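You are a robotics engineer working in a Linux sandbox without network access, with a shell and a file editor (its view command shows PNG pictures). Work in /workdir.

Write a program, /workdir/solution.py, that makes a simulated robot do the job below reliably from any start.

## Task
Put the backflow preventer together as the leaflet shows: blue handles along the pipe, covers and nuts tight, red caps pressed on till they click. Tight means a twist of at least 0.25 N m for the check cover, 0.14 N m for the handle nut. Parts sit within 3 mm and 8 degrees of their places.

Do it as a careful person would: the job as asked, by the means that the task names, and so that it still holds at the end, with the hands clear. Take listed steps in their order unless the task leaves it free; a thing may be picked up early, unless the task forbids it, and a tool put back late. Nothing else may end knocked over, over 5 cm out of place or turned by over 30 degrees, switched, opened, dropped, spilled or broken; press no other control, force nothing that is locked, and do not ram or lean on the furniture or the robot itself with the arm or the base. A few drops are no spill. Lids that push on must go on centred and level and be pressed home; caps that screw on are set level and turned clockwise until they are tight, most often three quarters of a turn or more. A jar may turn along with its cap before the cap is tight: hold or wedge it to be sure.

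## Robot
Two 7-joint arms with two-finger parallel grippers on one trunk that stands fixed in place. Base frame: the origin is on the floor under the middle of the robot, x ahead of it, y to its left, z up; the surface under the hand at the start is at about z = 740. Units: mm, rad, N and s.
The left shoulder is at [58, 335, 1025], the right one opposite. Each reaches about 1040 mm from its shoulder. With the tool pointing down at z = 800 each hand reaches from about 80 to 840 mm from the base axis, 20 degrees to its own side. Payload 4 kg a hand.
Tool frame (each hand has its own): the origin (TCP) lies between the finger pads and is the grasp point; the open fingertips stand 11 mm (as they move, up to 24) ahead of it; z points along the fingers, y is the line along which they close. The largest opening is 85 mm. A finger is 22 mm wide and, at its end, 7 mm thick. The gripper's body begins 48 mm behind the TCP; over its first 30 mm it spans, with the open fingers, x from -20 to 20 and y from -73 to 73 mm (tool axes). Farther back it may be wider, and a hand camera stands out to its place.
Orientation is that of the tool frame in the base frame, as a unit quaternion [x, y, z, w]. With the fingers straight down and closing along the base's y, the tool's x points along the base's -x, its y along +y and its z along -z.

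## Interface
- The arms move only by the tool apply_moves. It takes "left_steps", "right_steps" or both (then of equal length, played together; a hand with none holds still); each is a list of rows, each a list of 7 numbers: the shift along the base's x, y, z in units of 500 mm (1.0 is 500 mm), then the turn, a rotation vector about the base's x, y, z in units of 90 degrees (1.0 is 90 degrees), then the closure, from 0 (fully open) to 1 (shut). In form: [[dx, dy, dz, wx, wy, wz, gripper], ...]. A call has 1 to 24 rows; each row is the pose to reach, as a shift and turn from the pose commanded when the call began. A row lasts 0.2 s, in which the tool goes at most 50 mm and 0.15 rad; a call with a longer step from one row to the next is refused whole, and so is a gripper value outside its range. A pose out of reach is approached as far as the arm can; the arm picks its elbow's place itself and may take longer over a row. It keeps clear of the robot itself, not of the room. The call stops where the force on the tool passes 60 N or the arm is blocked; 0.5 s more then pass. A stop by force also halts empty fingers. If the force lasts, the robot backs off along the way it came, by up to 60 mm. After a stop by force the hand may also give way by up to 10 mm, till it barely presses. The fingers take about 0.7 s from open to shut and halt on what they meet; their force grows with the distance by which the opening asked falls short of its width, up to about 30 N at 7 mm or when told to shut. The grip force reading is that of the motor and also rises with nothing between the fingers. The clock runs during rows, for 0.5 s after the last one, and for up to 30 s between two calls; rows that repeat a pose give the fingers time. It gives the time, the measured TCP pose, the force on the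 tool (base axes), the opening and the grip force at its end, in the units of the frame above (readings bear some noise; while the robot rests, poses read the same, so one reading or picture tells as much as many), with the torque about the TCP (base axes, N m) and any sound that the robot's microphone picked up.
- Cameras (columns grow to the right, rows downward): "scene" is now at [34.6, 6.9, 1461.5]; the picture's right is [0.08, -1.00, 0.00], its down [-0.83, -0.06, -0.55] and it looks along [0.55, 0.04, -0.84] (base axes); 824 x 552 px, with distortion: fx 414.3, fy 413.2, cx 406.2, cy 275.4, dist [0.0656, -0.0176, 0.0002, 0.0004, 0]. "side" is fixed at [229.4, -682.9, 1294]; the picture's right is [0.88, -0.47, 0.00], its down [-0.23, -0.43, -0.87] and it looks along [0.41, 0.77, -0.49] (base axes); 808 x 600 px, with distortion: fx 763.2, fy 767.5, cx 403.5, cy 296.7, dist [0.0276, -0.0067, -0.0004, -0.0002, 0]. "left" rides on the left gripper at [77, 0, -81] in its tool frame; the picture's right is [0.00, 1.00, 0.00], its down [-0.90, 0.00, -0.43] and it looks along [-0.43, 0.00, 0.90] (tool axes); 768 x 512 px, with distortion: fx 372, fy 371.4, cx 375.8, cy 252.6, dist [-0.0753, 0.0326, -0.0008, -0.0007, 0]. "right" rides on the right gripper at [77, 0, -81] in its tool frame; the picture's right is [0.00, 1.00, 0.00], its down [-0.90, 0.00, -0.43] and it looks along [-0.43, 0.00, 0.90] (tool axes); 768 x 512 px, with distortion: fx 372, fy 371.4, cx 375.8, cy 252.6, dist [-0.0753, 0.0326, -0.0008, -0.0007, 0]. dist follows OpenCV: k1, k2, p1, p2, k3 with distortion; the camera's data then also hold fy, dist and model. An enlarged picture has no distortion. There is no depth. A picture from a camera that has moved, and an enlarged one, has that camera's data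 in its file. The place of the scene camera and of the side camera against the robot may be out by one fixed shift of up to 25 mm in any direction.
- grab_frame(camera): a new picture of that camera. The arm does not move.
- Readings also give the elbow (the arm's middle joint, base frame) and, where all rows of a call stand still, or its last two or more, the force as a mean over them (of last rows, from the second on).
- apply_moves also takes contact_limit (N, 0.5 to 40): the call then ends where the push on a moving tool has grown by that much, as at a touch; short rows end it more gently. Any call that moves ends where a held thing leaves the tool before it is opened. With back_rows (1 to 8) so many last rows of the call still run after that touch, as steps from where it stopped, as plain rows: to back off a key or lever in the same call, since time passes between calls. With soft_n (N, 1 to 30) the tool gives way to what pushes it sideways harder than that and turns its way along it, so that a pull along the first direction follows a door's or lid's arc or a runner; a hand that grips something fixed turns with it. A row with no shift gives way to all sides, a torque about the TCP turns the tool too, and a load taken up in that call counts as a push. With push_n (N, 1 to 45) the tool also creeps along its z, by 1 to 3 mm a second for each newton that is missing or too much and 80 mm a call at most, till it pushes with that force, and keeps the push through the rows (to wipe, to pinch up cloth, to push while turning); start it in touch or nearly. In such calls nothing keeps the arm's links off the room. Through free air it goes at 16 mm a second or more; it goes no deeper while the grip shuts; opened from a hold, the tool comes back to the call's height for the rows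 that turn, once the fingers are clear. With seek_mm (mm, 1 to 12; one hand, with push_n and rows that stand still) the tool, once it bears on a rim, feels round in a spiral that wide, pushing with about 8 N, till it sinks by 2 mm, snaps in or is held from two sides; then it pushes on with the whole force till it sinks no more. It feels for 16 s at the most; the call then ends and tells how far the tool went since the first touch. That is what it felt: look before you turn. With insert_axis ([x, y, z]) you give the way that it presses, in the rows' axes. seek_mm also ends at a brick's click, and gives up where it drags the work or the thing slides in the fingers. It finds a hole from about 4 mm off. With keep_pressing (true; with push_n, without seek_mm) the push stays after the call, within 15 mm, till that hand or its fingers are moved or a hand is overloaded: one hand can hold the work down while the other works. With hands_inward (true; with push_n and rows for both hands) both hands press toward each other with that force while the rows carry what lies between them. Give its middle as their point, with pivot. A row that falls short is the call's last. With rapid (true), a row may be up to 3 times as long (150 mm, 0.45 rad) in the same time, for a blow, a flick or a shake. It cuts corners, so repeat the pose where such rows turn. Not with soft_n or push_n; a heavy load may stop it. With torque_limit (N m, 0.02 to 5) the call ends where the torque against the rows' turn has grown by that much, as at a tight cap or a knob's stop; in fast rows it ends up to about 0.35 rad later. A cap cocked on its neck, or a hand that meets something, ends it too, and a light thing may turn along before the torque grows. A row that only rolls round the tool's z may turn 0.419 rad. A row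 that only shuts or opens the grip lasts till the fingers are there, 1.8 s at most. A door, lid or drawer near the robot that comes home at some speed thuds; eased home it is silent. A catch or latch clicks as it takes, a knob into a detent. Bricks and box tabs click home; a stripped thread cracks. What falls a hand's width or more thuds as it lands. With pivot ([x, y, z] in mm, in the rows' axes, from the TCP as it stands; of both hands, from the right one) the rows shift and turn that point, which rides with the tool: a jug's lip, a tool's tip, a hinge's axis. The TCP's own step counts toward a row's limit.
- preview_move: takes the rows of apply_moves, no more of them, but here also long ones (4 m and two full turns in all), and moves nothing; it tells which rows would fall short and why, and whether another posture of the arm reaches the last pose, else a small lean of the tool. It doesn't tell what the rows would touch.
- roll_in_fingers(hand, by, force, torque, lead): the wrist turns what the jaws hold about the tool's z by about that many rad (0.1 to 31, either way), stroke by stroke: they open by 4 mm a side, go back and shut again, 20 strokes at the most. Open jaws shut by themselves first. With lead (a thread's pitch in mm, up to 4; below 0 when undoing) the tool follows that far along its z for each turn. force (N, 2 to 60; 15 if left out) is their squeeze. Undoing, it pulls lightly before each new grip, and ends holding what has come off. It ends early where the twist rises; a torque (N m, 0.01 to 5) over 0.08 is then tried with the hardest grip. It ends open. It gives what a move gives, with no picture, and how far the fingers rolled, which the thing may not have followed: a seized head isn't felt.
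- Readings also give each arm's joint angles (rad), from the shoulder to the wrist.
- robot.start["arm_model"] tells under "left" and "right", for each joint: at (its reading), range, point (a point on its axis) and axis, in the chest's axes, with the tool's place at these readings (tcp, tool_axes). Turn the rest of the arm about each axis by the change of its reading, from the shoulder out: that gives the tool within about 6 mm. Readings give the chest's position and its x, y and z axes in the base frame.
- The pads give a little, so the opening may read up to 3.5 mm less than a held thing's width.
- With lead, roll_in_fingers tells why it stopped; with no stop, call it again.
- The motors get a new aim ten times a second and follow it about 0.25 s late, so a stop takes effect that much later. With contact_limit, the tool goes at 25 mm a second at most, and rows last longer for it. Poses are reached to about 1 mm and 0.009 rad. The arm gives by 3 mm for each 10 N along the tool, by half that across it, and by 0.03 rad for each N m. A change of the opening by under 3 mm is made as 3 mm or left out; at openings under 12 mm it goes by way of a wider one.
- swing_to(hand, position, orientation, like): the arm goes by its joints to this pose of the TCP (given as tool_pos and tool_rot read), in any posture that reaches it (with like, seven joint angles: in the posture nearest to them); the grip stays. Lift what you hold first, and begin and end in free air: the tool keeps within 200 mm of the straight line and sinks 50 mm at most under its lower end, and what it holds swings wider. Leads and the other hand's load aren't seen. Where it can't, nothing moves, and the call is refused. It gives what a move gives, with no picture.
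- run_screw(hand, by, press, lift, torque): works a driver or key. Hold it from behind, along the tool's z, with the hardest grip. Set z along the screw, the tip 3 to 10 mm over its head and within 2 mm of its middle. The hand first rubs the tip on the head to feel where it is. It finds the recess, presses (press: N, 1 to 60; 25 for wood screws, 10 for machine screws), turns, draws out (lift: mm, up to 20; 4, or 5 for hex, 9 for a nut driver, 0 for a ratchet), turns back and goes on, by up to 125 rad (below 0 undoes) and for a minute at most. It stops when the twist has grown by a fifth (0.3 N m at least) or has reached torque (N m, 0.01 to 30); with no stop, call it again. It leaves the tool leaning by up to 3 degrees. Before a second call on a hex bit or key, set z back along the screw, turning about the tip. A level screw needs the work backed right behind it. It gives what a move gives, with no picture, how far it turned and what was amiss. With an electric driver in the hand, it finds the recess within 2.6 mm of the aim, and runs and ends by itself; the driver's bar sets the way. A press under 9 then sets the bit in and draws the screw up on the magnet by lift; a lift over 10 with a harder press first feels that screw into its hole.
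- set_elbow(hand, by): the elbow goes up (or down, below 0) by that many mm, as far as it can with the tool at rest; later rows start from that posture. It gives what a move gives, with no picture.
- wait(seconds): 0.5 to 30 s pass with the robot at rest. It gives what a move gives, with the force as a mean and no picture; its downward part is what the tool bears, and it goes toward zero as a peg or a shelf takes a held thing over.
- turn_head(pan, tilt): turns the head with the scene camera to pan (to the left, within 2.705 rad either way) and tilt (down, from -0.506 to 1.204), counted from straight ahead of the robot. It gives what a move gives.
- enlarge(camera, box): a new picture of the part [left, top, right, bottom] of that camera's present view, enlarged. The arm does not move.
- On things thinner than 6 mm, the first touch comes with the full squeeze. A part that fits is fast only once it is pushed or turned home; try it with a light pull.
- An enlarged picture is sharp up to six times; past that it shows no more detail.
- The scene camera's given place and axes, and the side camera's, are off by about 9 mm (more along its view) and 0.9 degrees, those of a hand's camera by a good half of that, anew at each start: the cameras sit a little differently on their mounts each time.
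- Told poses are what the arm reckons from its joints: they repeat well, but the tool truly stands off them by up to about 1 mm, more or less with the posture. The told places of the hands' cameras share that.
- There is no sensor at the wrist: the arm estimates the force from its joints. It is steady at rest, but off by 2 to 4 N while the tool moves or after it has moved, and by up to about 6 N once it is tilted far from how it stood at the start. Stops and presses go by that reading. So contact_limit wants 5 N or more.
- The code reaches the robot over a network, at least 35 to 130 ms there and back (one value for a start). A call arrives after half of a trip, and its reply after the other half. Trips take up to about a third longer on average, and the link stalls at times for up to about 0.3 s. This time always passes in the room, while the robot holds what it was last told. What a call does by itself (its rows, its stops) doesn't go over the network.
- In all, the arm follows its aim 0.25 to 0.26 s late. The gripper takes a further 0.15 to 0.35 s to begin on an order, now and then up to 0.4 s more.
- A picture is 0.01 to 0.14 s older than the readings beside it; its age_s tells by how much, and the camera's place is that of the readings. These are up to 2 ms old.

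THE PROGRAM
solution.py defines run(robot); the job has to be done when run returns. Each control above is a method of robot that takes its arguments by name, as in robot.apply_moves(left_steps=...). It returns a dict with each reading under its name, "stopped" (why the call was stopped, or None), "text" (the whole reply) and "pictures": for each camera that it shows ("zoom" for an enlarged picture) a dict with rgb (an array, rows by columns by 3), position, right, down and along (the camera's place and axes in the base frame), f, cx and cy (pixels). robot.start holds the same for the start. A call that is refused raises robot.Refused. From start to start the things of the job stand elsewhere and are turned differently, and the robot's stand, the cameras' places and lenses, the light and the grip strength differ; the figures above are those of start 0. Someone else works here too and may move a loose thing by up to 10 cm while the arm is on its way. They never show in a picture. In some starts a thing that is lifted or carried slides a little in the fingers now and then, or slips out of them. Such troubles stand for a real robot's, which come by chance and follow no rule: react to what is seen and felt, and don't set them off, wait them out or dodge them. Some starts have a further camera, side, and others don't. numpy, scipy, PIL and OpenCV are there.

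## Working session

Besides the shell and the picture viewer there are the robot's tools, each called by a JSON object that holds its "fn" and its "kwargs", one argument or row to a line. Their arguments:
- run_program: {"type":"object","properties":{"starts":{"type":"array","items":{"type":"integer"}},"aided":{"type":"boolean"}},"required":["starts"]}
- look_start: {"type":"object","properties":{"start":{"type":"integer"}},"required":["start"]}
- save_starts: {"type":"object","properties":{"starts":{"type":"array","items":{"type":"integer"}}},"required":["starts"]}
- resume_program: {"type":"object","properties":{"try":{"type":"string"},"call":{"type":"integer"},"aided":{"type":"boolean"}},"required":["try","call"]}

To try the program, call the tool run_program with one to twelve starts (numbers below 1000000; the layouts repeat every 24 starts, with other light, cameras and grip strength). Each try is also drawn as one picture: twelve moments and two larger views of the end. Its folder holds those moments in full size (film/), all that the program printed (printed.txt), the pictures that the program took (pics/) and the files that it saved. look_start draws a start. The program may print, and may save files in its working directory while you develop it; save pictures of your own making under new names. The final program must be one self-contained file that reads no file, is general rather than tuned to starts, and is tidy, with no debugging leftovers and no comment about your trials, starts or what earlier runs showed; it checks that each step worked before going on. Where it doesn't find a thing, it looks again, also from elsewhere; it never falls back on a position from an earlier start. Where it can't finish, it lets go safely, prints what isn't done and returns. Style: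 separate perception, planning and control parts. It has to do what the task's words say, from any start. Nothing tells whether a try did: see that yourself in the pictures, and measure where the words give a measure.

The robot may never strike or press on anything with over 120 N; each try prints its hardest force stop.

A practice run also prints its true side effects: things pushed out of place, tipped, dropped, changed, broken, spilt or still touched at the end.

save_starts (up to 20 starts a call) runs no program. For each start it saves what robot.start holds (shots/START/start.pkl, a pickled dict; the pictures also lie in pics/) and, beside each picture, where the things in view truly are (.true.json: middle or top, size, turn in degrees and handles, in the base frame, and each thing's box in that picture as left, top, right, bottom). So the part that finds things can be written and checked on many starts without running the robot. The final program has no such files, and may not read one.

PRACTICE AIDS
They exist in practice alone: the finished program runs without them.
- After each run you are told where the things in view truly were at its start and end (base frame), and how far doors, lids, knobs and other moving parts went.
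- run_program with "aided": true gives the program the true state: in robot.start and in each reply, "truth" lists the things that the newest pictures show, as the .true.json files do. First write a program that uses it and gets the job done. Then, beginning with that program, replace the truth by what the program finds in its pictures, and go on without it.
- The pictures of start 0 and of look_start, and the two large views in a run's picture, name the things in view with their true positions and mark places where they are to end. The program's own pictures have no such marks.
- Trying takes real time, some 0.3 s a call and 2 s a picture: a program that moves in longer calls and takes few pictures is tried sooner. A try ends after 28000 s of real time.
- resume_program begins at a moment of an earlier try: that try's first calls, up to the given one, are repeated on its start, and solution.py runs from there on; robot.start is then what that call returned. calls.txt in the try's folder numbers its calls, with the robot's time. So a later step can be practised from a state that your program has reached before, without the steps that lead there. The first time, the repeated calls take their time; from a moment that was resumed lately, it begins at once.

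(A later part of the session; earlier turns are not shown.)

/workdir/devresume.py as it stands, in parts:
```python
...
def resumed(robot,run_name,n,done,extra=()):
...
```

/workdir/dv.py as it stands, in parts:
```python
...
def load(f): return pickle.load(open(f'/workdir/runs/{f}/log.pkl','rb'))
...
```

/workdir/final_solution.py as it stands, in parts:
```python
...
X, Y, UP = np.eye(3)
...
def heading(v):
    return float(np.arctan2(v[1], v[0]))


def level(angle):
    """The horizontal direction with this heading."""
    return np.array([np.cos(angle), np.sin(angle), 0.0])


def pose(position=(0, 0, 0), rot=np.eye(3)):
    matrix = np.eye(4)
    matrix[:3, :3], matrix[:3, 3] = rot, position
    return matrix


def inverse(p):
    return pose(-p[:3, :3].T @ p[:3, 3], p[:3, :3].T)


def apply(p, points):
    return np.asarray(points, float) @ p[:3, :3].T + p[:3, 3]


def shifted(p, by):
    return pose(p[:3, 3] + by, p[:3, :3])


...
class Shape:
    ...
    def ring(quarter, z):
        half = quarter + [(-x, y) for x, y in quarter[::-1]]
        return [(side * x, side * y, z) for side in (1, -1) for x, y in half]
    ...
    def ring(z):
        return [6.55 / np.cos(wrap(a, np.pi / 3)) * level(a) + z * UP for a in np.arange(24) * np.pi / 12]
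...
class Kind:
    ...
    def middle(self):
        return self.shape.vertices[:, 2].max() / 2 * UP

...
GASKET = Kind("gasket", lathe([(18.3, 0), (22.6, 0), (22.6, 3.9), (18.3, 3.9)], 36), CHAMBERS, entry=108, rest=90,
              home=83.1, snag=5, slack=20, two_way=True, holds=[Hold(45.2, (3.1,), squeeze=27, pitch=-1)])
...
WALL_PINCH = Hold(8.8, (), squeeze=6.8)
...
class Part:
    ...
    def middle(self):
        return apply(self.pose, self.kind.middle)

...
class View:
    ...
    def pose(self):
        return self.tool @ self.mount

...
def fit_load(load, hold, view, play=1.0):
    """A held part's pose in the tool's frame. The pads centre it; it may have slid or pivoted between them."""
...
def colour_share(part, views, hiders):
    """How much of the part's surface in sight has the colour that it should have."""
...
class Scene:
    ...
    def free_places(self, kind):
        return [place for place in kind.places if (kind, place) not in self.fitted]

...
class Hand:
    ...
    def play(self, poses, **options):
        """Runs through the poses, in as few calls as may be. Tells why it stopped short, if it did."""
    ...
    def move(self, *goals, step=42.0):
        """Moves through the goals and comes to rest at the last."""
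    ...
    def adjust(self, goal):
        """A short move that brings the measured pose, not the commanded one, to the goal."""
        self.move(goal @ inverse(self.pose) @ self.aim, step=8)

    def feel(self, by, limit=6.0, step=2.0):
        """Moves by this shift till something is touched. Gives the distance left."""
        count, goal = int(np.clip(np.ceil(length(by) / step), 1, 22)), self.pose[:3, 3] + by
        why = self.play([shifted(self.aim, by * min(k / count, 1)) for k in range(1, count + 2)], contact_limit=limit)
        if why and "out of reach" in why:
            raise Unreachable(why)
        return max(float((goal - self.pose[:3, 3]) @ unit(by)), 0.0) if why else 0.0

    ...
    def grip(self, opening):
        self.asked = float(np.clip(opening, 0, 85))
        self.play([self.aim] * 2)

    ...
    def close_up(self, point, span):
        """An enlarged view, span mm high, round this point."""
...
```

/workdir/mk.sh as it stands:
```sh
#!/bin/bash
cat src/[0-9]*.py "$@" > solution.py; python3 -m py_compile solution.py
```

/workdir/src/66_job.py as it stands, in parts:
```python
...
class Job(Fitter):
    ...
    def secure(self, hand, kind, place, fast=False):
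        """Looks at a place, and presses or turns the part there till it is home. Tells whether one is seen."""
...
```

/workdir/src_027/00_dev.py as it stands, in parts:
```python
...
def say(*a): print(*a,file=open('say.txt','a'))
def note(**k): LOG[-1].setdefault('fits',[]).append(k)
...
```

```bash
cd /workdir && cat src/30_vision.py src/34_measure.py
```

```text
# ======================================================================================
# Perception: pictures, and fitting shapes to their edges
# ======================================================================================

CAMERA_PITCH = np.radians(25.5)
CAMERA_MOUNT = pose((77, 0, -81), turn(-CAMERA_PITCH * Y) @ turn(np.pi / 2 * UP))
STANCE_ERROR = 0.35
GLINT = 0.6 * UP                    # from the middle of a wire to the light on it


def tints(rgb):
    """For each pixel the logarithms of red over green, of blue over green, and of the brightness."""
    red, green, blue = cv2.split(cv2.log(cv2.GaussianBlur(np.float32(rgb), (0, 0), 0.8) + 6))
    return red - green, blue - green, (red + green + blue) / 3


def table_tint(rgb):
    """The commonest green in a picture, which tells the camera's colour cast."""
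    samples, tint = np.dstack(tints(rgb)[:2])[::4, ::4].reshape(-1, 2), np.array([-0.15, -0.17])
    for width in (0.12, 0.1, 0.07, 0.05, 0.04, 0.04):
        tint = np.average(samples, 0, np.exp(-0.5 * ((samples - tint) ** 2).sum(1) / width ** 2) + 1e-12)
    return tint


def likeness(name, red, blue, light):
    """How much each pixel has the colour of this thing, from its tints against the table's."""
    if name == "table":
        return rise(np.hypot(red - 0.02, blue + 0.015), 0.13, 0.08)
    if name == "wood":
        return rise(red - 0.3 * blue, 0.1, 0.15) * rise(red, 0.62, 0.52) * rise(blue, 0.06, 0.0)
    if name == "plate":
        return rise(np.hypot(red - 0.04, blue - 0.22), 0.15, 0.09) * rise(light, 0.1, -0.1)
    if name == "cap":
        return rise(red + 0.8 * blue, 0.45, 0.75)
    if name == "handle":
        return rise(blue - red, 0.3, 0.55)
    if name == "poppet":
        return rise(-blue - 1.6 * red, -0.15, 0.1) * rise(-blue, 0.25, 0.45)
    if name == "cover":
        return rise(red - blue, 0.7, 0.95) * rise(-blue - 1.6 * red, 0.05, -0.15) * rise(red + 0.8 * blue, 0.5, 0.3)
    grey = rise(blue + 0.75 * red, 0.0, 0.18) * rise(red, 0.04, 0.1) * rise(red, 0.55, 0.4)
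    if name == "gasket":
        return grey * rise(light, -0.3, -0.6)
    if name == "seat":
        return grey * rise(blue, -0.15, -0.05) * rise(light, -0.7, -0.3)
    return grey * rise(blue, -0.3, -0.05)


class View:
    """A hand camera's picture without distortion, and where it was taken from."""

    def __init__(self, picture, tool, mount, tint, opening):
        self.focal = np.array([picture["f"], picture.get("fy", picture["f"])], float)
        self.centre = np.array([picture["cx"], picture["cy"]], float)
        self.rgb = np.asarray(picture["rgb"])
        if picture.get("dist") is not None:
            matrix = np.array([[self.focal[0], 0, self.centre[0]], [0, self.focal[1], self.centre[1]], [0, 0, 1]])
            self.rgb = cv2.undistort(self.rgb, matrix, np.array(picture["dist"], float))
        self.size = np.array(self.rgb.shape[1::-1])
        self.tool, self.mount, self.tint, self.fingers = tool, mount, tint, fingers_shape(opening)
        self.layers = []

    @property
    def pose(self):
        return self.tool @ self.mount

    @property
    def eye(self):
        return self.pose[:3, 3]

    @cached_property
    def colours(self):
        """The picture's tints against the table's. Warm colours that are overexposed get their red back."""
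        red, blue, light = tints(self.rgb)
        red, blue = red - np.float32(self.tint[0]), blue - np.float32(self.tint[1])
        red[(self.rgb[..., 0] > 250) & (blue < -0.08) & (red < 0.3)] = 0.3
        table = np.hypot(red, blue) < 0.06
        return red, blue, light - (np.median(light[table]) if table.mean() > 0.05 else np.median(light) - 0.15)

    def clear_of(self, solids=()):
        """1 where the picture shows neither the fingers nor one of these solids, else 0."""
        mask = np.ones(self.rgb.shape[:2], np.uint8)
        for shape, where in [(self.fingers, self.tool), *solids]:
            corners = np.clip(self.project(apply(where, shape.vertices)), -2e4, 2e4).round().astype(np.int32)
            for face in corners[shape.faces[shape.facing(apply(inverse(where), self.eye))]]:
                cv2.fillConvexPoly(mask, face, 0)
        return cv2.erode(mask, np.ones((5, 5)), borderValue=0).astype(np.float32)

    def pixels(self, local):
        return local[..., :2] / np.maximum(local[..., 2:], 1.0) * self.focal + self.centre

    def project(self, points):
        return self.pixels(apply(inverse(self.pose), points))

    def scale(self, point):
        """Pixels for each mm at this point."""
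        return self.focal[0] / max(apply(inverse(self.pose), point)[2], 20.0)

    def shows(self, points, hiders=()):
        """Which of the points are in the picture, and neither behind the fingers nor behind these solids."""
        pixels = self.project(points)
        shown = (pixels > 4).all(1) & (pixels < self.size - 5).all(1)
        for shape, where in [(self.fingers, self.tool), *hiders]:
            shown &= ~shape.hides(apply(inverse(where), self.eye), apply(inverse(where), points))
        return shown

    def layer(self, depth):
        """The smoothed picture, halved so many times."""
        while len(self.layers) <= depth:
            self.layers.append(cv2.pyrDown(self.layers[-1]) if self.layers
                               else cv2.GaussianBlur(self.rgb.astype(np.float32), (0, 0), 0.8))
        return self.layers[depth]

    def glints(self, point):
        """How much brighter and redder each pixel is than its surroundings, on the scale of a wire at this point."""
        red, _, light = self.colours
        image = np.float32(light + 4 * np.minimum(red, 0.2))
        fine, coarse = (cv2.GaussianBlur(image, (0, 0), width * self.scale(point)) for width in (0.4, 1.4))
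        return np.tanh((fine - coarse) / 0.15) * self.clear_of()

    def edges_across(self, pixels, normals, reach):
        """The strongest edges that cross short lines: their offsets in pixels, weights and pixel size."""
        depth = int(np.clip(np.ceil(np.log2(reach / 9)), 0, 3))
        steps = np.arange(-np.ceil(reach / 2 ** depth) - 2, np.ceil(reach / 2 ** depth) + 3)
        line = pixels[:, None] / 2 ** depth + steps[:, None] * normals[:, None]
        profile = 0
        for aside in (-2, 0, 2):
            where = (line + aside * normals[:, None, ::-1] * (1, -1)).astype(np.float32)
            profile += cv2.remap(self.layer(depth), where, None, cv2.INTER_LINEAR, borderMode=cv2.BORDER_REPLICATE) / 3
        slope = np.linalg.norm(profile[:, 2:] - profile[:, :-2], axis=2) / 2
        a, b, c = slope[:, :-2], slope[:, 1:-1], slope[:, 2:]
        strength = np.where((b > a) & (b >= c), b, 0)
        offset = steps[2:-2] + np.clip(0.5 * (a - c) / np.minimum(a - 2 * b + c, -1e-6), -0.5, 0.5)
        best = np.argsort(-strength, 1)[:, :4]
        strength = np.take_along_axis(strength, best, 1) ** 2
        return np.take_along_axis(offset, best, 1) * 2 ** depth, strength / (strength + 30), 2 ** depth


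def play_about(lever, axes, shifts, turns):
    """Rows of shift and turn for a pose that may slide along these axes, and turn round them with this lever."""
    return np.array([np.r_[size * axis, 0, 0, 0] for size, axis in zip(shifts, axes)]
                    + [size * np.r_[np.cross(axis, lever), axis] for size, axis in zip(turns, axes)])


@dataclass
class Fit:
    pose: np.ndarray
    match: float = 0.0              # the share of the outline that lies on edges in the pictures
    outline: float = 0.0            # how many points of outline were looked at
    mount_error: tuple = (0.0,) * 6


def edge_evidence(shape, where, view, camera, reach, hiders):
    """For points on the shape's outline: how its shift and turn, and the camera's, move each across
    its edge, and the picture's edges near it. All are in pixels of the layer that was searched."""
    eye, scale = camera[:3, 3], view.scale(where[:3, 3])
    spacing = max(5.0, 0.6 * reach * scale) / view.focal[0]
    local, along = shape.on_edges(*shape.outline(apply(inverse(where), eye), spacing))
    points, along = apply(where, local), along @ where[:3, :3].T
    keep = view.shows(points, hiders)
    if keep.sum() < 4:
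        return None
    points, seen, along = points[keep], apply(inverse(camera), points[keep]), along[keep] @ camera[:3, :3]
    pixels = view.pixels(seen)
    normals = unit(view.pixels(seen + 0.01 * along) - pixels)[:, ::-1] * (1, -1)
    offsets, weights, size = view.edges_across(pixels, normals, max(reach * scale, 3.0))
    pull = np.c_[normals * view.focal, -(normals * (pixels - view.centre)).sum(1)] / seen[:, 2:] / size
    outer = pull @ camera[:3, :3].T
    return (np.c_[outer, np.cross(points - where[:3, 3], outer)], -np.c_[pull, np.cross(seen, pull)],
            offsets / size, weights)


def fit_shape(shape, guess, views, doubt, reaches, hiders=(), stance=STANCE_ERROR, mount_doubt=None):
    """Moves the shape till its edges lie on the pictures' edges.

    doubt is how far the guess may be out (six standard deviations, or their covariance); reaches are the
    distances at which edges are sought, pass by pass. The tool may stand off each told pose by stance.
    With mount_doubt, the camera's seat on the hand is fitted too."""
    stations = [tuple(view.tool[:3, 3]) for view in views]
    slots = [12 + 3 * list(dict.fromkeys(stations)).index(station) for station in stations]
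    spread = np.full(max(slots) + 3, max(stance, 1e-6))
    spread[6:12] = 1e-6 if mount_doubt is None else mount_doubt
    prior = np.diag(spread ** -2.0)
    prior[:6, :6] = np.linalg.inv(doubt if np.ndim(doubt) == 2 else np.diag(np.square(doubt)))
    state, match = np.zeros(len(spread)), 0.0
    for reach in reaches:
        rows = []
        for view, slot in zip(views, slots):
            camera = shifted(view.pose, state[slot:slot + 3]) @ nudged(np.eye(4), state[6:12])
            evidence = edge_evidence(shape, nudged(guess, state[:6]), view, camera, reach, hiders)
            if evidence:
                slope = np.zeros((len(evidence[0]), len(state)))
                slope[:, :6], slope[:, 6:12], slope[:, slot:slot + 3] = *evidence[:2], -evidence[0][:, :3]
                rows.append((slope, *evidence[2:]))
        if not rows:
            return Fit(guess)
        slope, offsets, weights = map(np.concatenate, zip(*rows))
        step = np.zeros(len(state))
        for width in np.geomspace(max(np.abs(offsets).max() / 2, 1.0), 1.0, 7):
            share = weights * np.exp(-0.5 * ((offsets - (slope @ step)[:, None]) / width) ** 2)
            total = share.sum(1)
            trust = total / (total + 0.15) / (2 * width) ** 2
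            step = np.linalg.solve(slope.T @ (slope * trust[:, None]) + prior,
                                   slope.T @ (trust * (share * offsets).sum(1) / (total + 1e-9)) - prior @ state)
        state, match = state + step, float(share.max(1).mean())
    return Fit(nudged(guess, state[:6]), match, len(offsets), state[6:12])


def spring_pose(middle, axis, like):
    """The spring's pose with this middle and axis that is turned least from another."""
    return pose(middle, swing(like[:3, 2], axis) @ like[:3, :3]) @ pose(-SPRING.middle)


def fit_wire(guess, views, moves):
    """Moves the spring till its wire runs along the pictures' glints; the shiny wire shows no true outline.

    The rows of moves are the shifts and turns by which the guess may be out. The best of many random poses
    are kept and scattered anew, ever less widely."""
    chance, wire, middle = np.random.default_rng(0), wire_points(np.linspace(-4, 4, 75)), apply(guess, SPRING.middle)
    glints, best = [view.glints(middle) for view in views], np.zeros((1, len(moves) + 2))
    for scatter in np.r_[1, np.geomspace(0.4, 0.02, 13)]:
        states = best[chance.integers(len(best), size=3000)]
        states += scatter * chance.normal(size=states.shape) * chance.random((len(states), 1)) ** 0.5
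        steps, spin, screw = states[:, 2:] @ moves, 3 * states[:, :1], 2 * states[:, 1:2]
        rots = Rotation.from_rotvec(steps[:, 3:]).as_matrix() @ guess[:3, :3]
        origins = guess[:3, 3] + steps[:, :3] + rots[:, :, 2] * (SPRING.middle[2] + screw * 4.95 / (2 * np.pi))
        rots = rots @ Rotation.from_rotvec((spin + screw) * UP).as_matrix()
        points = wire @ rots.transpose(0, 2, 1) + origins[:, None] + GLINT
        scores = np.mean([cv2.remap(image, np.float32(view.project(points)), None, cv2.INTER_LINEAR).mean(1)
                          for view, image in zip(views, glints)], 0)
        order = np.argsort(0.008 * np.square(states[:, 1:]).sum(1) - scores)
        best = states[order[:150]]
    return Fit(spring_pose(origins[order[0]], rots[order[0], :, 2], guess), 1.25 * float(scores[order[0]]))


# ======================================================================================
# Perception: measuring things from close by
# ======================================================================================

MOUNT_DOUBT = [4, 4, 8, 0.01, 0.01, 0.01]


def fit_mount(views, body, hiders=()):
    """From wide and enlarged views in turn: the body's fit and the camera's seat on the hand."""
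    for these, doubt, reaches in ((views[::2], [15, 15, 2, 0.003, 0.003, 0.1], [20, 14, 9, 5, 3, 2]),
                                  (views, [5, 5, 2, 0.002, 0.002, 0.1], [4, 2, 1, 0.6, 0.4])):
        fit = fit_shape(BODY, body, these, doubt, reaches, hiders, mount_doubt=MOUNT_DOUBT)
        body, mount = fit.pose, views[0].mount @ nudged(np.eye(4), np.array(fit.mount_error))
        for view in views:
            view.mount = mount
    return fit, mount


def refit_wire(spring, views, shift):
    """The spring fitted by its wire: from where it is thought to be, and if that fails from lying level there."""
    def fit_from(guess):
        lever = -guess[:3, :3] @ SPRING.middle
        return fit_wire(guess, views, play_about(lever, np.eye(3), [2.5 * shift] * 3, [0.17 * shift] * 3))

    fit, axis = fit_from(spring.pose), spring.pose[:3, 2]
    middle = spring.middle - UP * min(abs(axis[2]) * SPRING.middle[2], spring.middle[2] - TABLE - 7.7)
    for by in np.radians([0, 30, -30, 60, -60, 90]) if shift > 1 else ():
        if fit.match < 0.45 or (by == 0 and 0.1 < abs(axis[2]) < 0.95):
            lying = spring_pose(middle, level(heading(axis) + by), spring.pose)
            fit = max(fit, fit_from(lying), key=lambda fit: fit.match)
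    middle, axis = apply(fit.pose, SPRING.middle), fit.pose[:3, 2]
    axis = UP * np.sign(axis[2]) if length(axis[:2]) < 0.04 else axis
    return Part(SPRING, spring_pose(middle, axis, spring.pose), fit.match)


def refit_outline(part, views, hiders, shift):
    """The part fitted by its outline. One that stands straight is kept so; one close to a surface is put on it."""
    lean, reaches = 0.05 if part.tilt > 0.02 else 1e-3, [2, 1, 0.6, 0.4]
    fit = fit_shape(part.kind.shape, part.pose, views, [shift, shift, shift, lean, lean, 0.05], reaches, hiders)
    found = Part(part.kind, fit.pose, fit.match)
    for surface, above in ((TABLE, 3), (BOARD, 2)):
        if surface - 5 < found.foot < surface + above:
            fit = fit_shape(part.kind.shape, shifted(found.pose, (surface - found.foot) * UP), views,
                            [shift, shift, 0.01, lean / 5, lean / 5, 0.05], reaches, hiders)
            return Part(part.kind, fit.pose, fit.match)
    return found


def refit(part, views, hiders=(), shift=1.5):
    """The part fitted anew, from a pose that is out by about this shift."""
    found = refit_outline(part, views, hiders, shift)
    if part.kind is not SPRING:
        return found
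    by_wire = refit_wire(part, views, shift)
    return found if np.sin(found.tilt) < 0.02 and found.match > by_wire.match else by_wire


def find_near(kind, views, near, hiders):
    """The part that close-ups show near a point. It must stand out by its colour as well as fit their edges."""
    part = refit(recognise(kind, views, near, 13, hiders), views, hiders)
    part.match *= rise(standing_out(part, views), 0.02, 0.14)
    return part


def convincing(part):
    """Whether a fit is good enough to act on."""
    return part.match > (0.5 if part.kind is NUT else 0.36)


def refit_body(body, views, hiders):
    """The body fitted to views from one place: from where it was, and if that fits badly from round there too."""
    best = fit_shape(BODY, body, views, [2, 2, 1, 0.002, 0.002, 0.01],
                     [2, 1, 0.6, 0.4] if len(views) > 1 else [5, 3, 1.5, 0.8], hiders, stance=0)
    for shift in (0 * X, X, -X, Y, -Y):
        if best.match < 0.5:
            rough = fit_shape(BODY, shifted(body, 6 * shift), views[:1], [6, 6, 0.5, 0.002, 0.002, 0.04],
                              [10, 6, 3, 1.5], hiders, stance=0)
            fit = fit_shape(BODY, rough.pose, views, [2, 2, 1, 0.002, 0.002, 0.01], [2, 1, 0.6, 0.4], hiders, stance=0)
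            best = max(best, fit, key=lambda fit: fit.match)
    return best


def fit_load(load, hold, view, play=1.0):
    """A held part's pose in the tool's frame. The pads centre it; it may have slid or pivoted between them."""
    guess = view.tool @ load.pose
    lever = guess[:3, 3] - apply(view.tool, (fingertip(hold.width) - 4) * UP)
    shifts, turns = ((1.5,) * 3, (0.06,) * 3) if hold is WALL_PINCH else ((play, 0.3, play), (0.01, 0.03 * play, 0.02))
    moves = play_about(lever, view.tool[:3, :3].T, shifts, turns)
    if load.kind is SPRING:
        fit = fit_wire(guess, [view], moves)
    else:
        fit = fit_shape(load.kind.shape, guess, [view], moves.T @ moves, np.geomspace(2.5 * play, 0.3, 5), stance=0)
    return Part(load.kind, inverse(view.tool) @ fit.pose, fit.match)


def colour_share(part, views, hiders):
    """How much of the part's surface in sight has the colour that it should have."""
    samples = []
    for view in views:
        points = apply(part.pose, part.kind.shape.surface(apply(inverse(part.pose), view.eye), 400))
        columns, rows = np.int32(view.project(points[view.shows(points, hiders)])).T
        samples += list(likeness(part.kind.name, *(tint[rows, columns] for tint in view.colours)))
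    return float(np.sum(samples)) / max(len(samples), 10)


def fit_at_place(kind, where, views, hiders):
    """The best fit of a part that should be at about this pose, turned anyhow if it is screwed on.
    The edges of an empty place may fit too, so the match counts only with the right colour."""
    spins = np.radians([0, 15, 30, 45] if kind.tight else [0])
    fit = max((fit_shape(kind.shape, where @ pose(rot=turn(spin * UP)), views, [0.6, 0.6, 2.5, 0.03, 0.03, 0.12],
                         [2.5, 1.5, 0.8, 0.4], hiders) for spin in spins), key=lambda fit: fit.match)
    return Part(kind, fit.pose, fit.match * rise(colour_share(Part(kind, fit.pose), views, hiders), 0.03, 0.13))


def offsets(part, body, place):
    """How far a part is off its place: sideways, upward, and in angle."""
    local = Part(part.kind, inverse(body) @ part.pose)
    local = local.flipped() if part.kind.two_way and local.tilt > np.pi / 2 else local
    askew = abs(wrap(heading(local.pose[:3, 0]), np.pi)) if part.kind is HANDLE else 0
    return length(local.middle[:2] - place), local.pose[2, 3] - part.kind.home, max(local.tilt, askew)


def blocks(part, body, place):
    """Whether a part is in the way at one of its places."""
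    return length(part.middle - apply(body, (*place, part.kind.entry))) < 36


def sits_home(part, body, place):
    aside, above, angle = offsets(part, body, place)
    return convincing(part) and aside < 2.5 and abs(above) < (4 if part.kind is SPRING else 2.8) and angle < 0.125


def is_started(part, body, place):
    """Whether a part sits so that pressing or turning will bring it home."""
    aside, above, angle = offsets(part, body, place)
    if part.kind is GASKET:
        return aside < 13 and above < 22 and angle < 0.8
    return (part.kind is CAP or part.kind.tight) and aside < 3 and above < 11 and angle < 0.17
```

```bash
cd /workdir && cat src/32_find.py; cat dv.py rs.py t_inv.py
```

```text
# ======================================================================================
# Perception: maps of the table, and finding the body and the parts
# ======================================================================================

CELL, MAP_CORNER, MAP_SHAPE = 2.0, np.array([180.0, -680.0]), (420, 760)


def cells(points):
    """The map's row and column under each point."""
    index = np.clip(np.rint((points[..., :2] - MAP_CORNER) / CELL), 0, np.array(MAP_SHAPE) - 1).astype(np.intp)
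    return index[..., 0], index[..., 1]


def cell_points(rows, columns, height):
    return np.stack([MAP_CORNER[0] + CELL * rows, MAP_CORNER[1] + CELL * columns, height + 0 * rows], -1)


def disc(radius):
    return cv2.getStructuringElement(cv2.MORPH_ELLIPSE, (2 * round(radius / CELL) + 1,) * 2)


def map_to_picture(view, height):
    """The homography from the map, at this height, to the view's pixels."""
    plane = np.array([[0, CELL, MAP_CORNER[0]], [CELL, 0, MAP_CORNER[1]], [0, 0, height], [0, 0, 1]])
    return np.c_[np.diag([*view.focal, 1])[:, :2], [*view.centre, 1]] @ inverse(view.pose)[:3] @ plane


def from_above(view, image, height):
    """An image of the view laid onto the map, as if all in it were at this height."""
    return cv2.warpPerspective(image, map_to_picture(view, height), MAP_SHAPE[::-1],
                               flags=cv2.INTER_LINEAR | cv2.WARP_INVERSE_MAP)


class Survey:
    """Views of the table, with what is already known in them left out."""

    def __init__(self, views, known=()):
        self.views, self.known, self.clear = views, list(known), [view.clear_of(known) for view in views]

    def leave_out(self, solids):
        self.known += solids
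        self.clear = [clear * view.clear_of(solids) for view, clear in zip(self.views, self.clear)]

    def confine(self, area):
        """Leaves out what does not stand against this area of the table."""
        for view, clear in zip(self.views, self.clear):
            clear *= cv2.warpPerspective(np.uint8(area), map_to_picture(view, TABLE), tuple(map(int, view.size)))

    def showing(self, point, count):
        """The nearest views that show the point and what is round it."""
        around = point + 15 * np.array([X, Y, -X, -Y])
        views = [view for view, clear in zip(self.views, self.clear) if view.shows(around).all()
                 and clear[tuple(np.int32(view.project(around).T[::-1]))].any()]
        return sorted(views, key=lambda view: length(view.eye - point))[:count]

    def images(self, *names):
        return [clear * np.minimum(sum(likeness(name, *view.colours) for name in names), 1)
                for view, clear in zip(self.views, self.clear)]

    def laid(self, images, height):
        return np.array([from_above(view, image, height) for view, image in zip(self.views, images)])

    def agreed(self, images, height):
        """The mean of the images over the views that show each cell at this height."""
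        return self.laid(images, height).sum(0) / (self.laid(self.clear, height).sum(0) + 0.3)


def stamp(heights, shape, where):
    """Raises a map of heights to a solid's upper faces."""
    points = apply(where, shape.vertices)
    faces = shape.faces[shape.normals @ where[2, :3] > 0.01]
    tops, layer = points[faces, 2].max(1), np.zeros_like(heights)
    corners = np.rint((points[:, 1::-1] - MAP_CORNER[::-1]) / CELL).astype(np.int32)
    for k in np.argsort(tops):
        cv2.fillConvexPoly(layer, corners[faces[k]], float(tops[k]))
    np.maximum(heights, layer, out=heights)


@dataclass
class Ground:
    """The fixed things: the heights of table, boards and whatever is large; where the table is, and where bare."""
    heights: np.ndarray
    top: np.ndarray
    bare: np.ndarray


def hull(points):
    """The map of the convex hull of these (column, row) cells."""
    return cv2.fillConvexPoly(np.zeros(MAP_SHAPE, np.uint8), cv2.convexHull(np.int32(points)), 1) > 0


def opened(image, radius):
    """The map without what is narrower than a disc of this radius."""
    return cv2.morphologyEx(np.float32(image), cv2.MORPH_OPEN, disc(radius))


def closed(image, radius):
    """The map without the gaps that are narrower than a disc of this radius."""
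    return cv2.morphologyEx(np.float32(image), cv2.MORPH_CLOSE, disc(radius))


def depth_in(area):
    """For each cell, how far it lies inside the area."""
    return cv2.distanceTransform(np.uint8(area), cv2.DIST_L2, 5) * CELL


def map_ground(survey, body):
    """A cell is as high as the lowest point over it through which table, board or cloth was seen.
    What is taller than the cloth is the leaflet, which leans away from the robot."""
    table, plate = survey.images("table"), np.zeros(MAP_SHAPE, np.float32)
    stamp(plate, block((-172, -72, 0), (172, 72, 1)), body)
    green = opened(survey.agreed(table, TABLE) > 0.5, 8) > 0
    corners = np.argwhere(green)[:, ::-1]
    top, room = hull(corners), hull(np.vstack([corners, corners * (1, 0)]))
    wood = opened((survey.agreed(survey.images("wood"), BOARD) > 0.5) & top & (plate == 0), 8)
    patches, _ = ndimage.label(opened(closed(wood, 14), 36))
    boards = np.zeros(MAP_SHAPE, bool)
    for patch in np.flatnonzero(np.bincount(patches.ravel()) * CELL ** 2 > 8000)[1:]:
        boards |= hull(np.rint(cv2.boxPoints(cv2.minAreaRect(np.float32(np.argwhere(patches == patch)[:, ::-1])))))
    cloth = cv2.dilate(opened(survey.agreed(survey.images("cap"), CLOTH - 30) > 0.4, 15), disc(30)) > 0
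    lowest = np.float32(np.select([boards | (plate > 0) | ~top, cloth], [TABLE, CLOTH], TALL))
    bare, beside = np.zeros(MAP_SHAPE, bool), cv2.dilate(np.uint8(green), disc(30)) & top
    for view, seen in zip(survey.views, survey.laid(table, TABLE) * beside > 0.8):
        bare |= seen
        eye = (view.eye[1::-1] - MAP_CORNER[::-1]) / CELL
        for height in np.arange(TABLE, min(TALL, view.eye[2] - 50), 15):
            shrink = (view.eye[2] - height) / (view.eye[2] - TABLE)
            through = cv2.warpAffine(np.uint8(seen & green | boards), np.c_[shrink * np.eye(2), (1 - shrink) * eye],
                                     MAP_SHAPE[::-1]) > 0
            lowest[through] = np.minimum(lowest[through], height)
    lowest[bare] = TABLE
    large = np.minimum(lowest, cv2.dilate(opened(closed(lowest, 4), 40), disc(20)))
    ramp = 2 * CELL * np.arange(MAP_SHAPE[0])[:, None]
    large = np.where(large > CLOTH + 40, np.minimum.accumulate(large - ramp) + ramp, large)
    return Ground(np.float32(np.select([~room, boards], [TALL, BOARD], large)), top, bare & ~boards)


def find_body(survey, shape=BODY, mount_doubt=None):
    """Finds the plate by its colour, then fits the body's shape to it either way round."""
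    plate = survey.agreed(survey.images("plate"), TABLE + 10)[::2, ::2]
    offsets = np.moveaxis(np.mgrid[-48:49, -48:49], 0, -1) * 2 * CELL
    guesses = []
    for yaw in np.radians(np.arange(0, 180, 3)):
        along, across = np.abs(offsets @ level(yaw)[:2]), np.abs(offsets @ level(yaw + np.pi / 2)[:2])
        inside = (along < 160) & (across < 60)
        score = cv2.filter2D(plate, -1, np.float32(inside) * 2 - ((along < 176) & (across < 76)),
                             borderType=cv2.BORDER_CONSTANT)
        guesses.append((score.max(), yaw, np.unravel_index(score.argmax(), score.shape)))
    _, yaw, (row, column) = max(guesses)
    middle = cell_points(2 * row, 2 * column, TABLE)
    views = survey.showing(middle, 3)
    return max((fit_shape(shape, pose(middle, turn(a * UP)), views, [10, 10, 0.1, 1e-3, 1e-3, 0.08], [12, 8, 5, 3, 2],
                          stance=STANCE_ERROR if mount_doubt is None else 3.0, mount_doubt=mount_doubt)
                for a in (yaw, yaw + np.pi)), key=lambda fit: fit.match)


def colour_patches(kind, survey, area):
    """The points of the area at which the views agree best on a patch of the part's colour and size."""
    images, size = survey.images(kind.name), np.hypot(*kind.shape.vertices[:, :2].T).max()
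    heights, scores = TABLE + kind.middle[2] + np.arange(0, 21, 5), []
    for height in heights:
        colour = survey.agreed(images, height) ** 1.5
        scores.append(cv2.filter2D(colour - opened(colour, size + 4), -1, disc(size) / disc(size).sum()))
    best = np.max(scores, 0) * area
    while best.max() > 0.04:
        row, column = np.unravel_index(best.argmax(), MAP_SHAPE)
        yield cell_points(row, column, heights[np.argmax([score[row, column] for score in scores])])
        cv2.circle(best, (int(column), int(row)), round(1.4 * kind.radius / CELL), 0, -1)


SIGHT_LINES = sphere(np.radians(12))


@lru_cache(None)
def templates(kind):
    """The attitudes in which a part is sought; and, for each line of sight, points of its outline,
    their directions, and points of its surface, all about its middle."""
    axes = [axis for axis in sphere(np.radians(15)) if axis[2] > -1e-6 or not kind.two_way]
    spins = np.arange(0, kind.spin - 1e-6, np.radians(15)) if kind.spin else [0.0]
    attitudes = np.array([swing(UP, axis) @ turn(spin * UP) for axis in axes for spin in spins])
    shape, looks = kind.shape.at(-kind.middle), []
    for eye in SIGHT_LINES * 250:
        edge, share = shape.outline(eye, kind.radius / 250 / 12)
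        chosen = np.linspace(0, len(edge), 64, False).astype(int)
        looks.append((*shape.on_edges(edge[chosen], share[chosen]), shape.surface(eye, 24)))
    return (attitudes, *map(np.array, zip(*looks)))


def template_scores(kind, view, near, offsets, pixel):
    """How well the view bears out the part in each attitude, with its middle at each offset from near."""
    attitudes, *looks = templates(kind)
    distance = length(view.eye - near)
    frame = swing(view.pose[:3, 2], near - view.eye) @ view.pose[:3, :3]

    def flat(points):
        local = points @ frame
        return local[..., :2] * distance / (distance + local[..., 2:]) / pixel

    shifts = np.rint(flat(offsets)).astype(int)
    play = np.abs(shifts).max()
    half = play + int(1.15 * kind.radius / pixel) + 2
    grid = np.moveaxis(np.mgrid[-half:half + 1, -half:half + 1], 0, -1)
    where = view.project(near + grid * pixel @ frame[:, :2].T).astype(np.float32)
    depth = int(np.clip(np.log2(1.3 * pixel * view.scale(near)), 0, 3))
    patch = cv2.remap(view.layer(depth), where / 2 ** depth, None, cv2.INTER_LINEAR)
    slopes = np.gradient(patch, axis=(0, 1))
    tensor = ((slopes[0] + 1j * slopes[1]) ** 2).sum(2)
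    channels = [abs(tensor) / (abs(tensor) + 120) * np.cos(np.angle(tensor) / 2 - k * np.pi / 8) ** 6 for k in range(8)]
    channels.append(likeness(kind.name, *(cv2.remap(tint, where, None, cv2.INTER_LINEAR) for tint in view.colours)))
    shown = view.shows((near + grid * pixel @ frame[:, :2].T).reshape(-1, 3)).reshape(grid.shape[:2])
    windows = np.lib.stride_tricks.sliding_window_view(np.float32(np.where(shown, channels, 0.3)),
                                                       (2 * play + 1,) * 2, (1, 2))
    line = np.argmax((view.eye - near) @ attitudes @ SIGHT_LINES.T, 1)
    outline, along, surface = (look[line] @ attitudes.transpose(0, 2, 1) for look in looks)
    along = along @ frame
    channel = np.rint(np.arctan2(-along[..., 0], along[..., 1]) / (np.pi / 8)).astype(int) % 8
    total = 0
    for points, channel, weight in ((outline, channel, 1.0), (surface, np.full(surface.shape[:2], 8), 0.5)):
        index = np.rint(flat(points)).astype(int) + half - play
        total += weight * sum(windows[channel[:, k], index[:, k, 0], index[:, k, 1]]
                              for k in range(points.shape[1])) / points.shape[1]
    return total[:, shifts[:, 0] + play, shifts[:, 1] + play]


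def standing_out(part, views):
    """How much more of the part's colour the views show inside its outline than just outside."""
    gains = [0.0]
    for view in views:
        corners, rim = view.project(apply(part.pose, part.kind.shape.vertices)), 5 * view.scale(part.middle)
        low = np.int32(np.clip(corners.min(0) - rim, 0, view.size - 1))
        high = np.int32(np.clip(corners.max(0) + rim, low + 1, view.size))
        colour = likeness(part.kind.name, *(tint[low[1]:high[1], low[0]:high[0]] for tint in view.colours))
        outside = np.ones(colour.shape, np.uint8)
        for face in np.int32(np.rint(corners - low))[part.kind.shape.faces]:
            cv2.fillConvexPoly(outside, face, 0)
        away = cv2.distanceTransform(outside, cv2.DIST_L2, 3) / rim
        inner, outer = colour[away == 0], colour[(away > 0.25) & (away < 1)]
        if len(inner) and len(outer):
            gains.append(inner.mean() - outer.mean())
    return max(float(np.sum(gains)) / (len(views) + 0.3), 0.0)


def recognise(kind, views, near, within, hiders=()):
    """The pose, with its middle within so many mm of near, in which the part explains the views best."""
    pixel = max(kind.radius / 16, 0.7)
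    steps = np.arange(-round(within / pixel), round(within / pixel) + 1) * pixel
    offsets = np.array(list(itertools.product(steps, steps, steps[::2])))
    attitudes = templates(kind)[0]
    scores = sum(template_scores(kind, view, near, offsets, pixel) for view in views)
    lowest = (attitudes[:, 2] @ (kind.shape.vertices - kind.middle).T).min(1)
    scores[lowest[:, None] + offsets[:, 2] + near[2] < TABLE - 3] = 0
    best, axes = scores.max(1), attitudes[:, :, 2]
    chosen = [np.argmax(best * (axes[:, 2] > 0.999))]
    for _ in range(5):
        chosen.append(np.argmax(best))
        alike = axes @ axes[chosen[-1]]
        best = best * ((np.abs(alike) if kind.two_way else alike) < 0.93)
    finest = 2.5 / max(view.scale(near) for view in views)
    found = []
    for rank, k in enumerate(chosen):
        guess = pose(near + offsets[scores[k].argmax()], attitudes[k])
        lean = 0.15 if rank else 1e-3
        fit = fit_shape(kind.shape.at(-kind.middle), guess, views, [3, 3, 3, lean, lean, 0.15],
                        np.geomspace(2.5 * pixel, min(finest, pixel), 5), hiders)
        part = Part(kind, fit.pose @ pose(-kind.middle), fit.match)
        found.append(((fit.match - 0.15) * fit.outline ** 0.5 * (0.3 + standing_out(part, views))
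                      * (1.0 if rank else 1.08), rank, part))
    return max(found)[2]


def candidates(kind, survey, area, count):
    """What may be parts of this kind in an area of the map, each with its rating."""
    rated = []
    for point in itertools.islice(colour_patches(kind, survey, area), count):
        views = survey.showing(point, 4)
        if views:
            part = recognise(kind, views, point, 10, survey.known[:1])
            rated.append((part.match * (0.3 + standing_out(part, views)), part))
    return rated


def strays(kind, views, assembly):
    """What may be parts of this kind that have fallen onto the plate."""
    body, area = assembly[0][1], np.zeros(MAP_SHAPE, np.float32)
    stamp(area, block((-166, -66, 0), (166, 66, 1)), body)
    return candidates(kind, Survey(views, [(FITTINGS, body), *assembly[1:]]), area > 0, 6)


def find_parts(survey, ground, wanted, dismissed, others=()):
    """The likeliest so many parts of each kind, among those in the survey and these other candidates.

    Kinds that are easily told come first and are then left out. A part comes later where a closer look
    has found none before."""
    def rank(rating, part):
        return -rating * 0.5 ** sum(old.kind is part.kind and length(old.middle - part.middle) < 15
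                                    for old in dismissed)

    tall = (ground.heights > BOARD) & (cv2.dilate(ground.heights, disc(80)) > CLOTH + 40)
    survey.confine(cv2.erode(np.uint8(ground.top), disc(6)))
    area = cv2.erode(np.uint8(ground.top), disc(40), borderValue=0) & cv2.erode(np.uint8(~tall), disc(12))
    parts = []
    for kind in (COVER, HANDLE, POPPET, CAP, SEAT, GASKET, SPRING, NUT):
        rated = candidates(kind, survey, area, wanted[kind] and wanted[kind] + 6)
        chosen = []
        for rating, part in sorted(rated + [pair for pair in others if pair[1].kind is kind], key=lambda p: rank(*p)):
            part.rating = rating  #DEV
            if rating > 0.22 and all(length((other.middle - part.middle)[:2]) > 12 for other in chosen):
                chosen.append(part)
        find_parts.extra[kind] = chosen[wanted[kind]:]  #DEV
        parts += chosen[:wanted[kind]]
        survey.leave_out([part.solid for part in chosen[:wanted[kind]]])
    return parts
find_parts.extra = {}  #DEV
"""development helpers (new core)"""
import pickle, sys, glob, json, time, os
os.environ['OPENBLAS_NUM_THREADS']='1'
import numpy as np, cv2
from mont import mont
for f in sorted(glob.glob('/workdir/src/[1-9]*.py')): exec(compile(open(f).read(),f,'exec'))
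np.set_printoptions(precision=2, suppress=True, linewidth=170)
def logview(l,mount=None):
    st,h=l['state'],l['cam']; pic=dict(l['pic'])
    if mount is None: mount=l.get('mount',CAMERA_MOUNT)
    if pic['rgb'].ndim<3: pic['rgb']=np.ascontiguousarray(cv2.imdecode(pic['rgb'],1)[...,::-1])
    return View(pic,pose(st[h+'_tool_pos'],Rotation.from_quat(st[h+'_tool_rot']).as_matrix()),mount,st[h+'_opening'])
def draw(view,items,scale=1,spacing=5,crop=False):
    im=cv2.resize(view.rgb[...,::-1],None,fx=scale,fy=scale,interpolation=cv2.INTER_CUBIC)
    for k,(shape,T) in enumerate(items):
        e,s=shape.outline(apply(inverse(T),view.pose[:3,3]),spacing/view.focal[0]/scale)
        P=apply(T,shape.on_edges(e,s)[0]); P=P[apply(inverse(view.pose),P)[:,2]>5]
        for u in (view.project(P)+.5)*scale-.5:
            if abs(u).max()<5000: cv2.circle(im,tuple(int(round(v*16)) for v in u),10,[(0,255,0),(255,0,255),(0,255,255),(255,255,0)][k%4],-1,cv2.LINE_AA,4)
    if crop:
        c=view.project(apply(items[0][1],items[0][0].vertices))*scale; lo,hi=c.min(0),c.max(0); m=(lo+hi)/2; r=max((hi-lo)[1],(hi-lo)[0]/1.5)*.58*crop
        im=cv2.warpAffine(im,np.array([[1,0,-m[0]+1.5*r],[0,1,-m[1]+r]])*(150/r),(450,300),flags=cv2.INTER_CUBIC)
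    return im
def load(f): return pickle.load(open(f'/workdir/runs/{f}/log.pkl','rb'))
_tint={}
def logview(l,mount=None,tint=None):
    st,h=l['state'],l['cam']; pic=dict(l['pic'])
    if mount is None: mount=l.get('mount',CAMERA_MOUNT)
    if pic['rgb'].ndim<3: pic['rgb']=np.ascontiguousarray(cv2.imdecode(pic['rgb'],1)[...,::-1])
    if tint is None: tint=l['tint'] if 'tint' in l else table_tint(pic['rgb'])
    return View(pic,pose(st[h+'_tool_pos'],Rotation.from_quat(st[h+'_tool_rot']).as_matrix()),mount,tint,st[h+'_opening'])
KINDS={k.name:k for k in LEAFLET}
def mapim(m,lo=0,hi=1): return cv2.cvtColor(np.uint8(255*rise(np.float32(m),lo,hi))[::-1,::-1],cv2.COLOR_GRAY2BGR)
"""restore a scene from a log"""
from dv import *
start=pickle.load(open('shots/0/start.pkl','rb'))
reaches=[Reach(start['arm_model'][s],np.array(start['chest position'])) for s in ('left','right')]
def scene_at(L,n):
    f=[f for l in L if l['n']<=n for f in l.get('fits',[]) if 'ground' in f][-1]
    sc=Scene(); sc.body=f['body']; h,b=f['ground']; sc.ground=Ground(np.float32(h),None,b); sc.loose=[Part(KINDS[k],p) for k,p in f['loose']]
    return sc
def last_fit(L,n,what='inspect'):
    f=[f for l in L if l['n']<=n for f in l.get('fits',[]) if f.get('what')==what][-1]; return Part(KINDS[f['kind']],f['pose'])
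def groundim(sc):
    t=sc.terrain().heights; im=cv2.applyColorMap(np.uint8(255*rise(t,730,900)),cv2.COLORMAP_JET); im[~sc.ground.bare&(t<=TABLE)]=(90,90,90); return np.ascontiguousarray(im[::-1,::-1])
from dv import *
import truth as T
cal=pickle.load(open('tmp/cal.pkl','rb'))
def world(s):
    L=load(f'022_start{s}'); V=[logview(l,cal[s,l['cam']]) for l in L]
    B=find_body(Survey(V)).pose; S=Survey(V,[(BODY,B)]); return V,B,Survey(V,[(BODY,B)]),map_ground(S,B)
if __name__=='__main__':
  for s in map(int,sys.argv[1:]):
    V,B,S,g=world(s); t0=time.time()
    P=find_parts(S,g,{k:len(k.places) for k in LEAFLET},[]); out=[]
    for k in LEAFLET:
        th=[t for t in T.things(s) if t['name'].endswith(k.name)]; o=k.name[:4]; hit=0
        for r in [p for p in P if p.kind is k]:
            t=min(th,key=lambda t:length(r.middle-t['centre'])); d=length(r.middle-t['centre']); hit+=d<12; tl=np.degrees(r.tilt)
            o+=' %.2f'%r.rating+(('[d%.0f]'%d if d>3 else '')+('[t%d:%d]'%(tl,t['tilt']) if abs(tl-t['tilt'])>6 else '') if d<12 else '(%d,%d t%d)'%(*r.middle[:2],tl))
        e=find_parts.extra[k]
        out.append(o+(' MISS' if hit<len(th) else '')+(' >%.2f'%e[0].rating if e else ''))
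    print(s,' | '.join(out),round(time.time()-t0),'s',flush=True)
    pickle.dump((B,g.heights,g.bare,[(p.kind.name,p.pose) for p in P]),open(f'tmp/world{s}.pkl','wb'))
```

```bash
cd /workdir && cat > tr1.py <<'E'
MODE='jerk'
def trial(robot):
    job=resumed(robot,'031_start73',443,['cap','seat','poppet','spring'],[('gasket',(42,0))]); sc=job.scene; hand=job.hands[1]; place=(-42,0)
    L=[l for l in pickle.load(open('/workdir/runs/031_start73/log.pkl','rb')) if l['n']<=443]
    l=[l for l in L for f in l.get('fits',[]) if f.get('what')=='load'][-1]; f=[f for f in l['fits'] if f.get('what')=='load'][-1]
    st=l['state']; ring=Part(GASKET,inverse(pose(st['right_tool_pos'],Rotation.from_quat(st['right_tool_rot']).as_matrix()))@f['pose'])
    sc.body=[f for l in L for f in l.get('fits',[]) if f.get('what')=='body'][-1]['pose']; hand.asked=16.8
    def clings():
        view=hand.close_up(apply(hand.pose,ring.middle),90)
        found=fit_load(Part(GASKET,shifted(ring.pose,np.sign(ring.middle[1])*(hand.opening-7.6)/2*Y)),WALL_PINCH,view)
        w=Part(GASKET,hand.pose@found.pose); note(what='load',kind='gasket',pose=w.pose)
        say('CLING match %.2f colour %.2f'%(found.match,colour_share(w,[view],[])),found.middle-ring.middle); return found if found.match>.33 else None
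    found=clings()
    out=level(heading(-hand.pose[:3,:3]@found.middle*(1,1,0)+hand.pose[:3,2]*24)); side=np.cross(UP,out)
    def tool(offset,height): return shifted(hand.pose,apply(sc.body,(*place,height))+offset-apply(hand.pose,found.middle))
    if MODE=='jerk':
        hand.adjust(tool(0*X,114))
        for k in range(2):
            a=hand.aim; hand.play([shifted(a,60*UP),a,shifted(a,60*UP),a,a,a],rapid=True)
            hand.move(shifted(a,25*UP)); c=clings(); hand.move(a)
            if not c: break
        if c:
            hand.grip(2); hand.grip(17); hand.move(shifted(a,25*UP)); c=clings(); hand.move(a)
    else: c=True
    if c:
        hand.adjust(tool(6*out,114)); hand.feel(-17*UP); a=hand.aim
        hand.close_up(apply(hand.pose,ring.middle),90)
        hand.move(shifted(a,14*side),step=3); hand.close_up(apply(hand.pose,ring.middle),90)
        hand.move(a,step=3); hand.close_up(apply(hand.pose,ring.middle),90)
        hand.move(a@pose(-35*UP),step=8); clings()
    hand.grip(60); say('SECURE',job.secure(hand,GASKET,place),sc.free_places(GASKET))
E
./mk.sh devresume.py tr1.py
```

```text
(no output)
```

{"fn": "resume_program", "kwargs": {
  "try": "031_start73",
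  "call": 443
}}

```text
start 73: the program ran to its end; ended at 827 s after 33 calls; force stops 0; side effects: bp gasket is still touched; picture: runs/033_start73/film.png
truly, at the start (base frame, mm): backflow preventer middle [551.0, 56.0, 785.0], turned -20.0 degrees; check seat middle [396.0, 406.0, 755.0], turned 119.0 degrees; check poppet middle [580.0, 430.0, 772.0], turned -175.0 degrees; check spring middle [394.0, 234.0, 756.0], turned 176.0 degrees; cover gasket middle [621.0, 287.0, 761.0], turned -91.0 degrees; tee handle middle [624.0, 437.0, 754.0], turned -91.0 degrees; check seat middle [545.0, -200.0, 765.0], turned -90.0 degrees; check poppet middle [545.0, -270.0, 776.0], turned -90.0 degrees; check spring middle [335.0, -210.0, 756.0], turned 142.0 degrees; cover gasket middle [615.0, -200.0, 761.0], turned -90.0 degrees; tee handle middle [730.0, -177.0, 755.0], turned 100.0 degrees; check cover middle [622.0, 362.0, 768.0], turned -91.0 degrees; handle nut middle [689.0, 435.0, 760.0], turned -91.0 degrees; test cock cap middle [707.0, 480.0, 757.0], turned -104.0 degrees; check cover middle [615.0, -275.0, 769.0], turned -90.0 degrees; handle nut middle [680.0, -350.0, 761.0], turned -90.0 degrees
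truly, at the end (base frame, mm): backflow preventer middle [545.0, 60.0, 785.0], turned -21.0 degrees; check seat middle [585.0, 45.0, 817.0], turned 68.0 degrees; check poppet middle [507.0, 74.0, 825.0], turned 137.0 degrees; check spring middle [585.0, 46.0, 830.0], turned 153.0 degrees; cover gasket middle [584.0, 44.0, 825.0], turned -97.0 degrees; tee handle middle [624.0, 437.0, 754.0], turned -91.0 degrees; check seat middle [506.0, 74.0, 817.0], turned -65.0 degrees; check poppet middle [585.0, 45.0, 825.0], turned -52.0 degrees; check spring middle [508.0, 75.0, 830.0], turned 146.0 degrees; cover gasket middle [551.0, 62.0, 906.0], turned -176.0 degrees; tee handle middle [729.0, -176.0, 755.0], turned 100.0 degrees; check cover middle [622.0, 362.0, 768.0], turned -91.0 degrees; handle nut middle [689.0, 435.0, 760.0], turned -91.0 degrees; test cock cap middle [531.0, 22.0, 804.0], turned -151.0 degrees; check cover middle [614.0, -275.0, 769.0], turned -90.0 degrees; handle nut middle [680.0, -350.0, 761.0], turned -90.0 degrees
```

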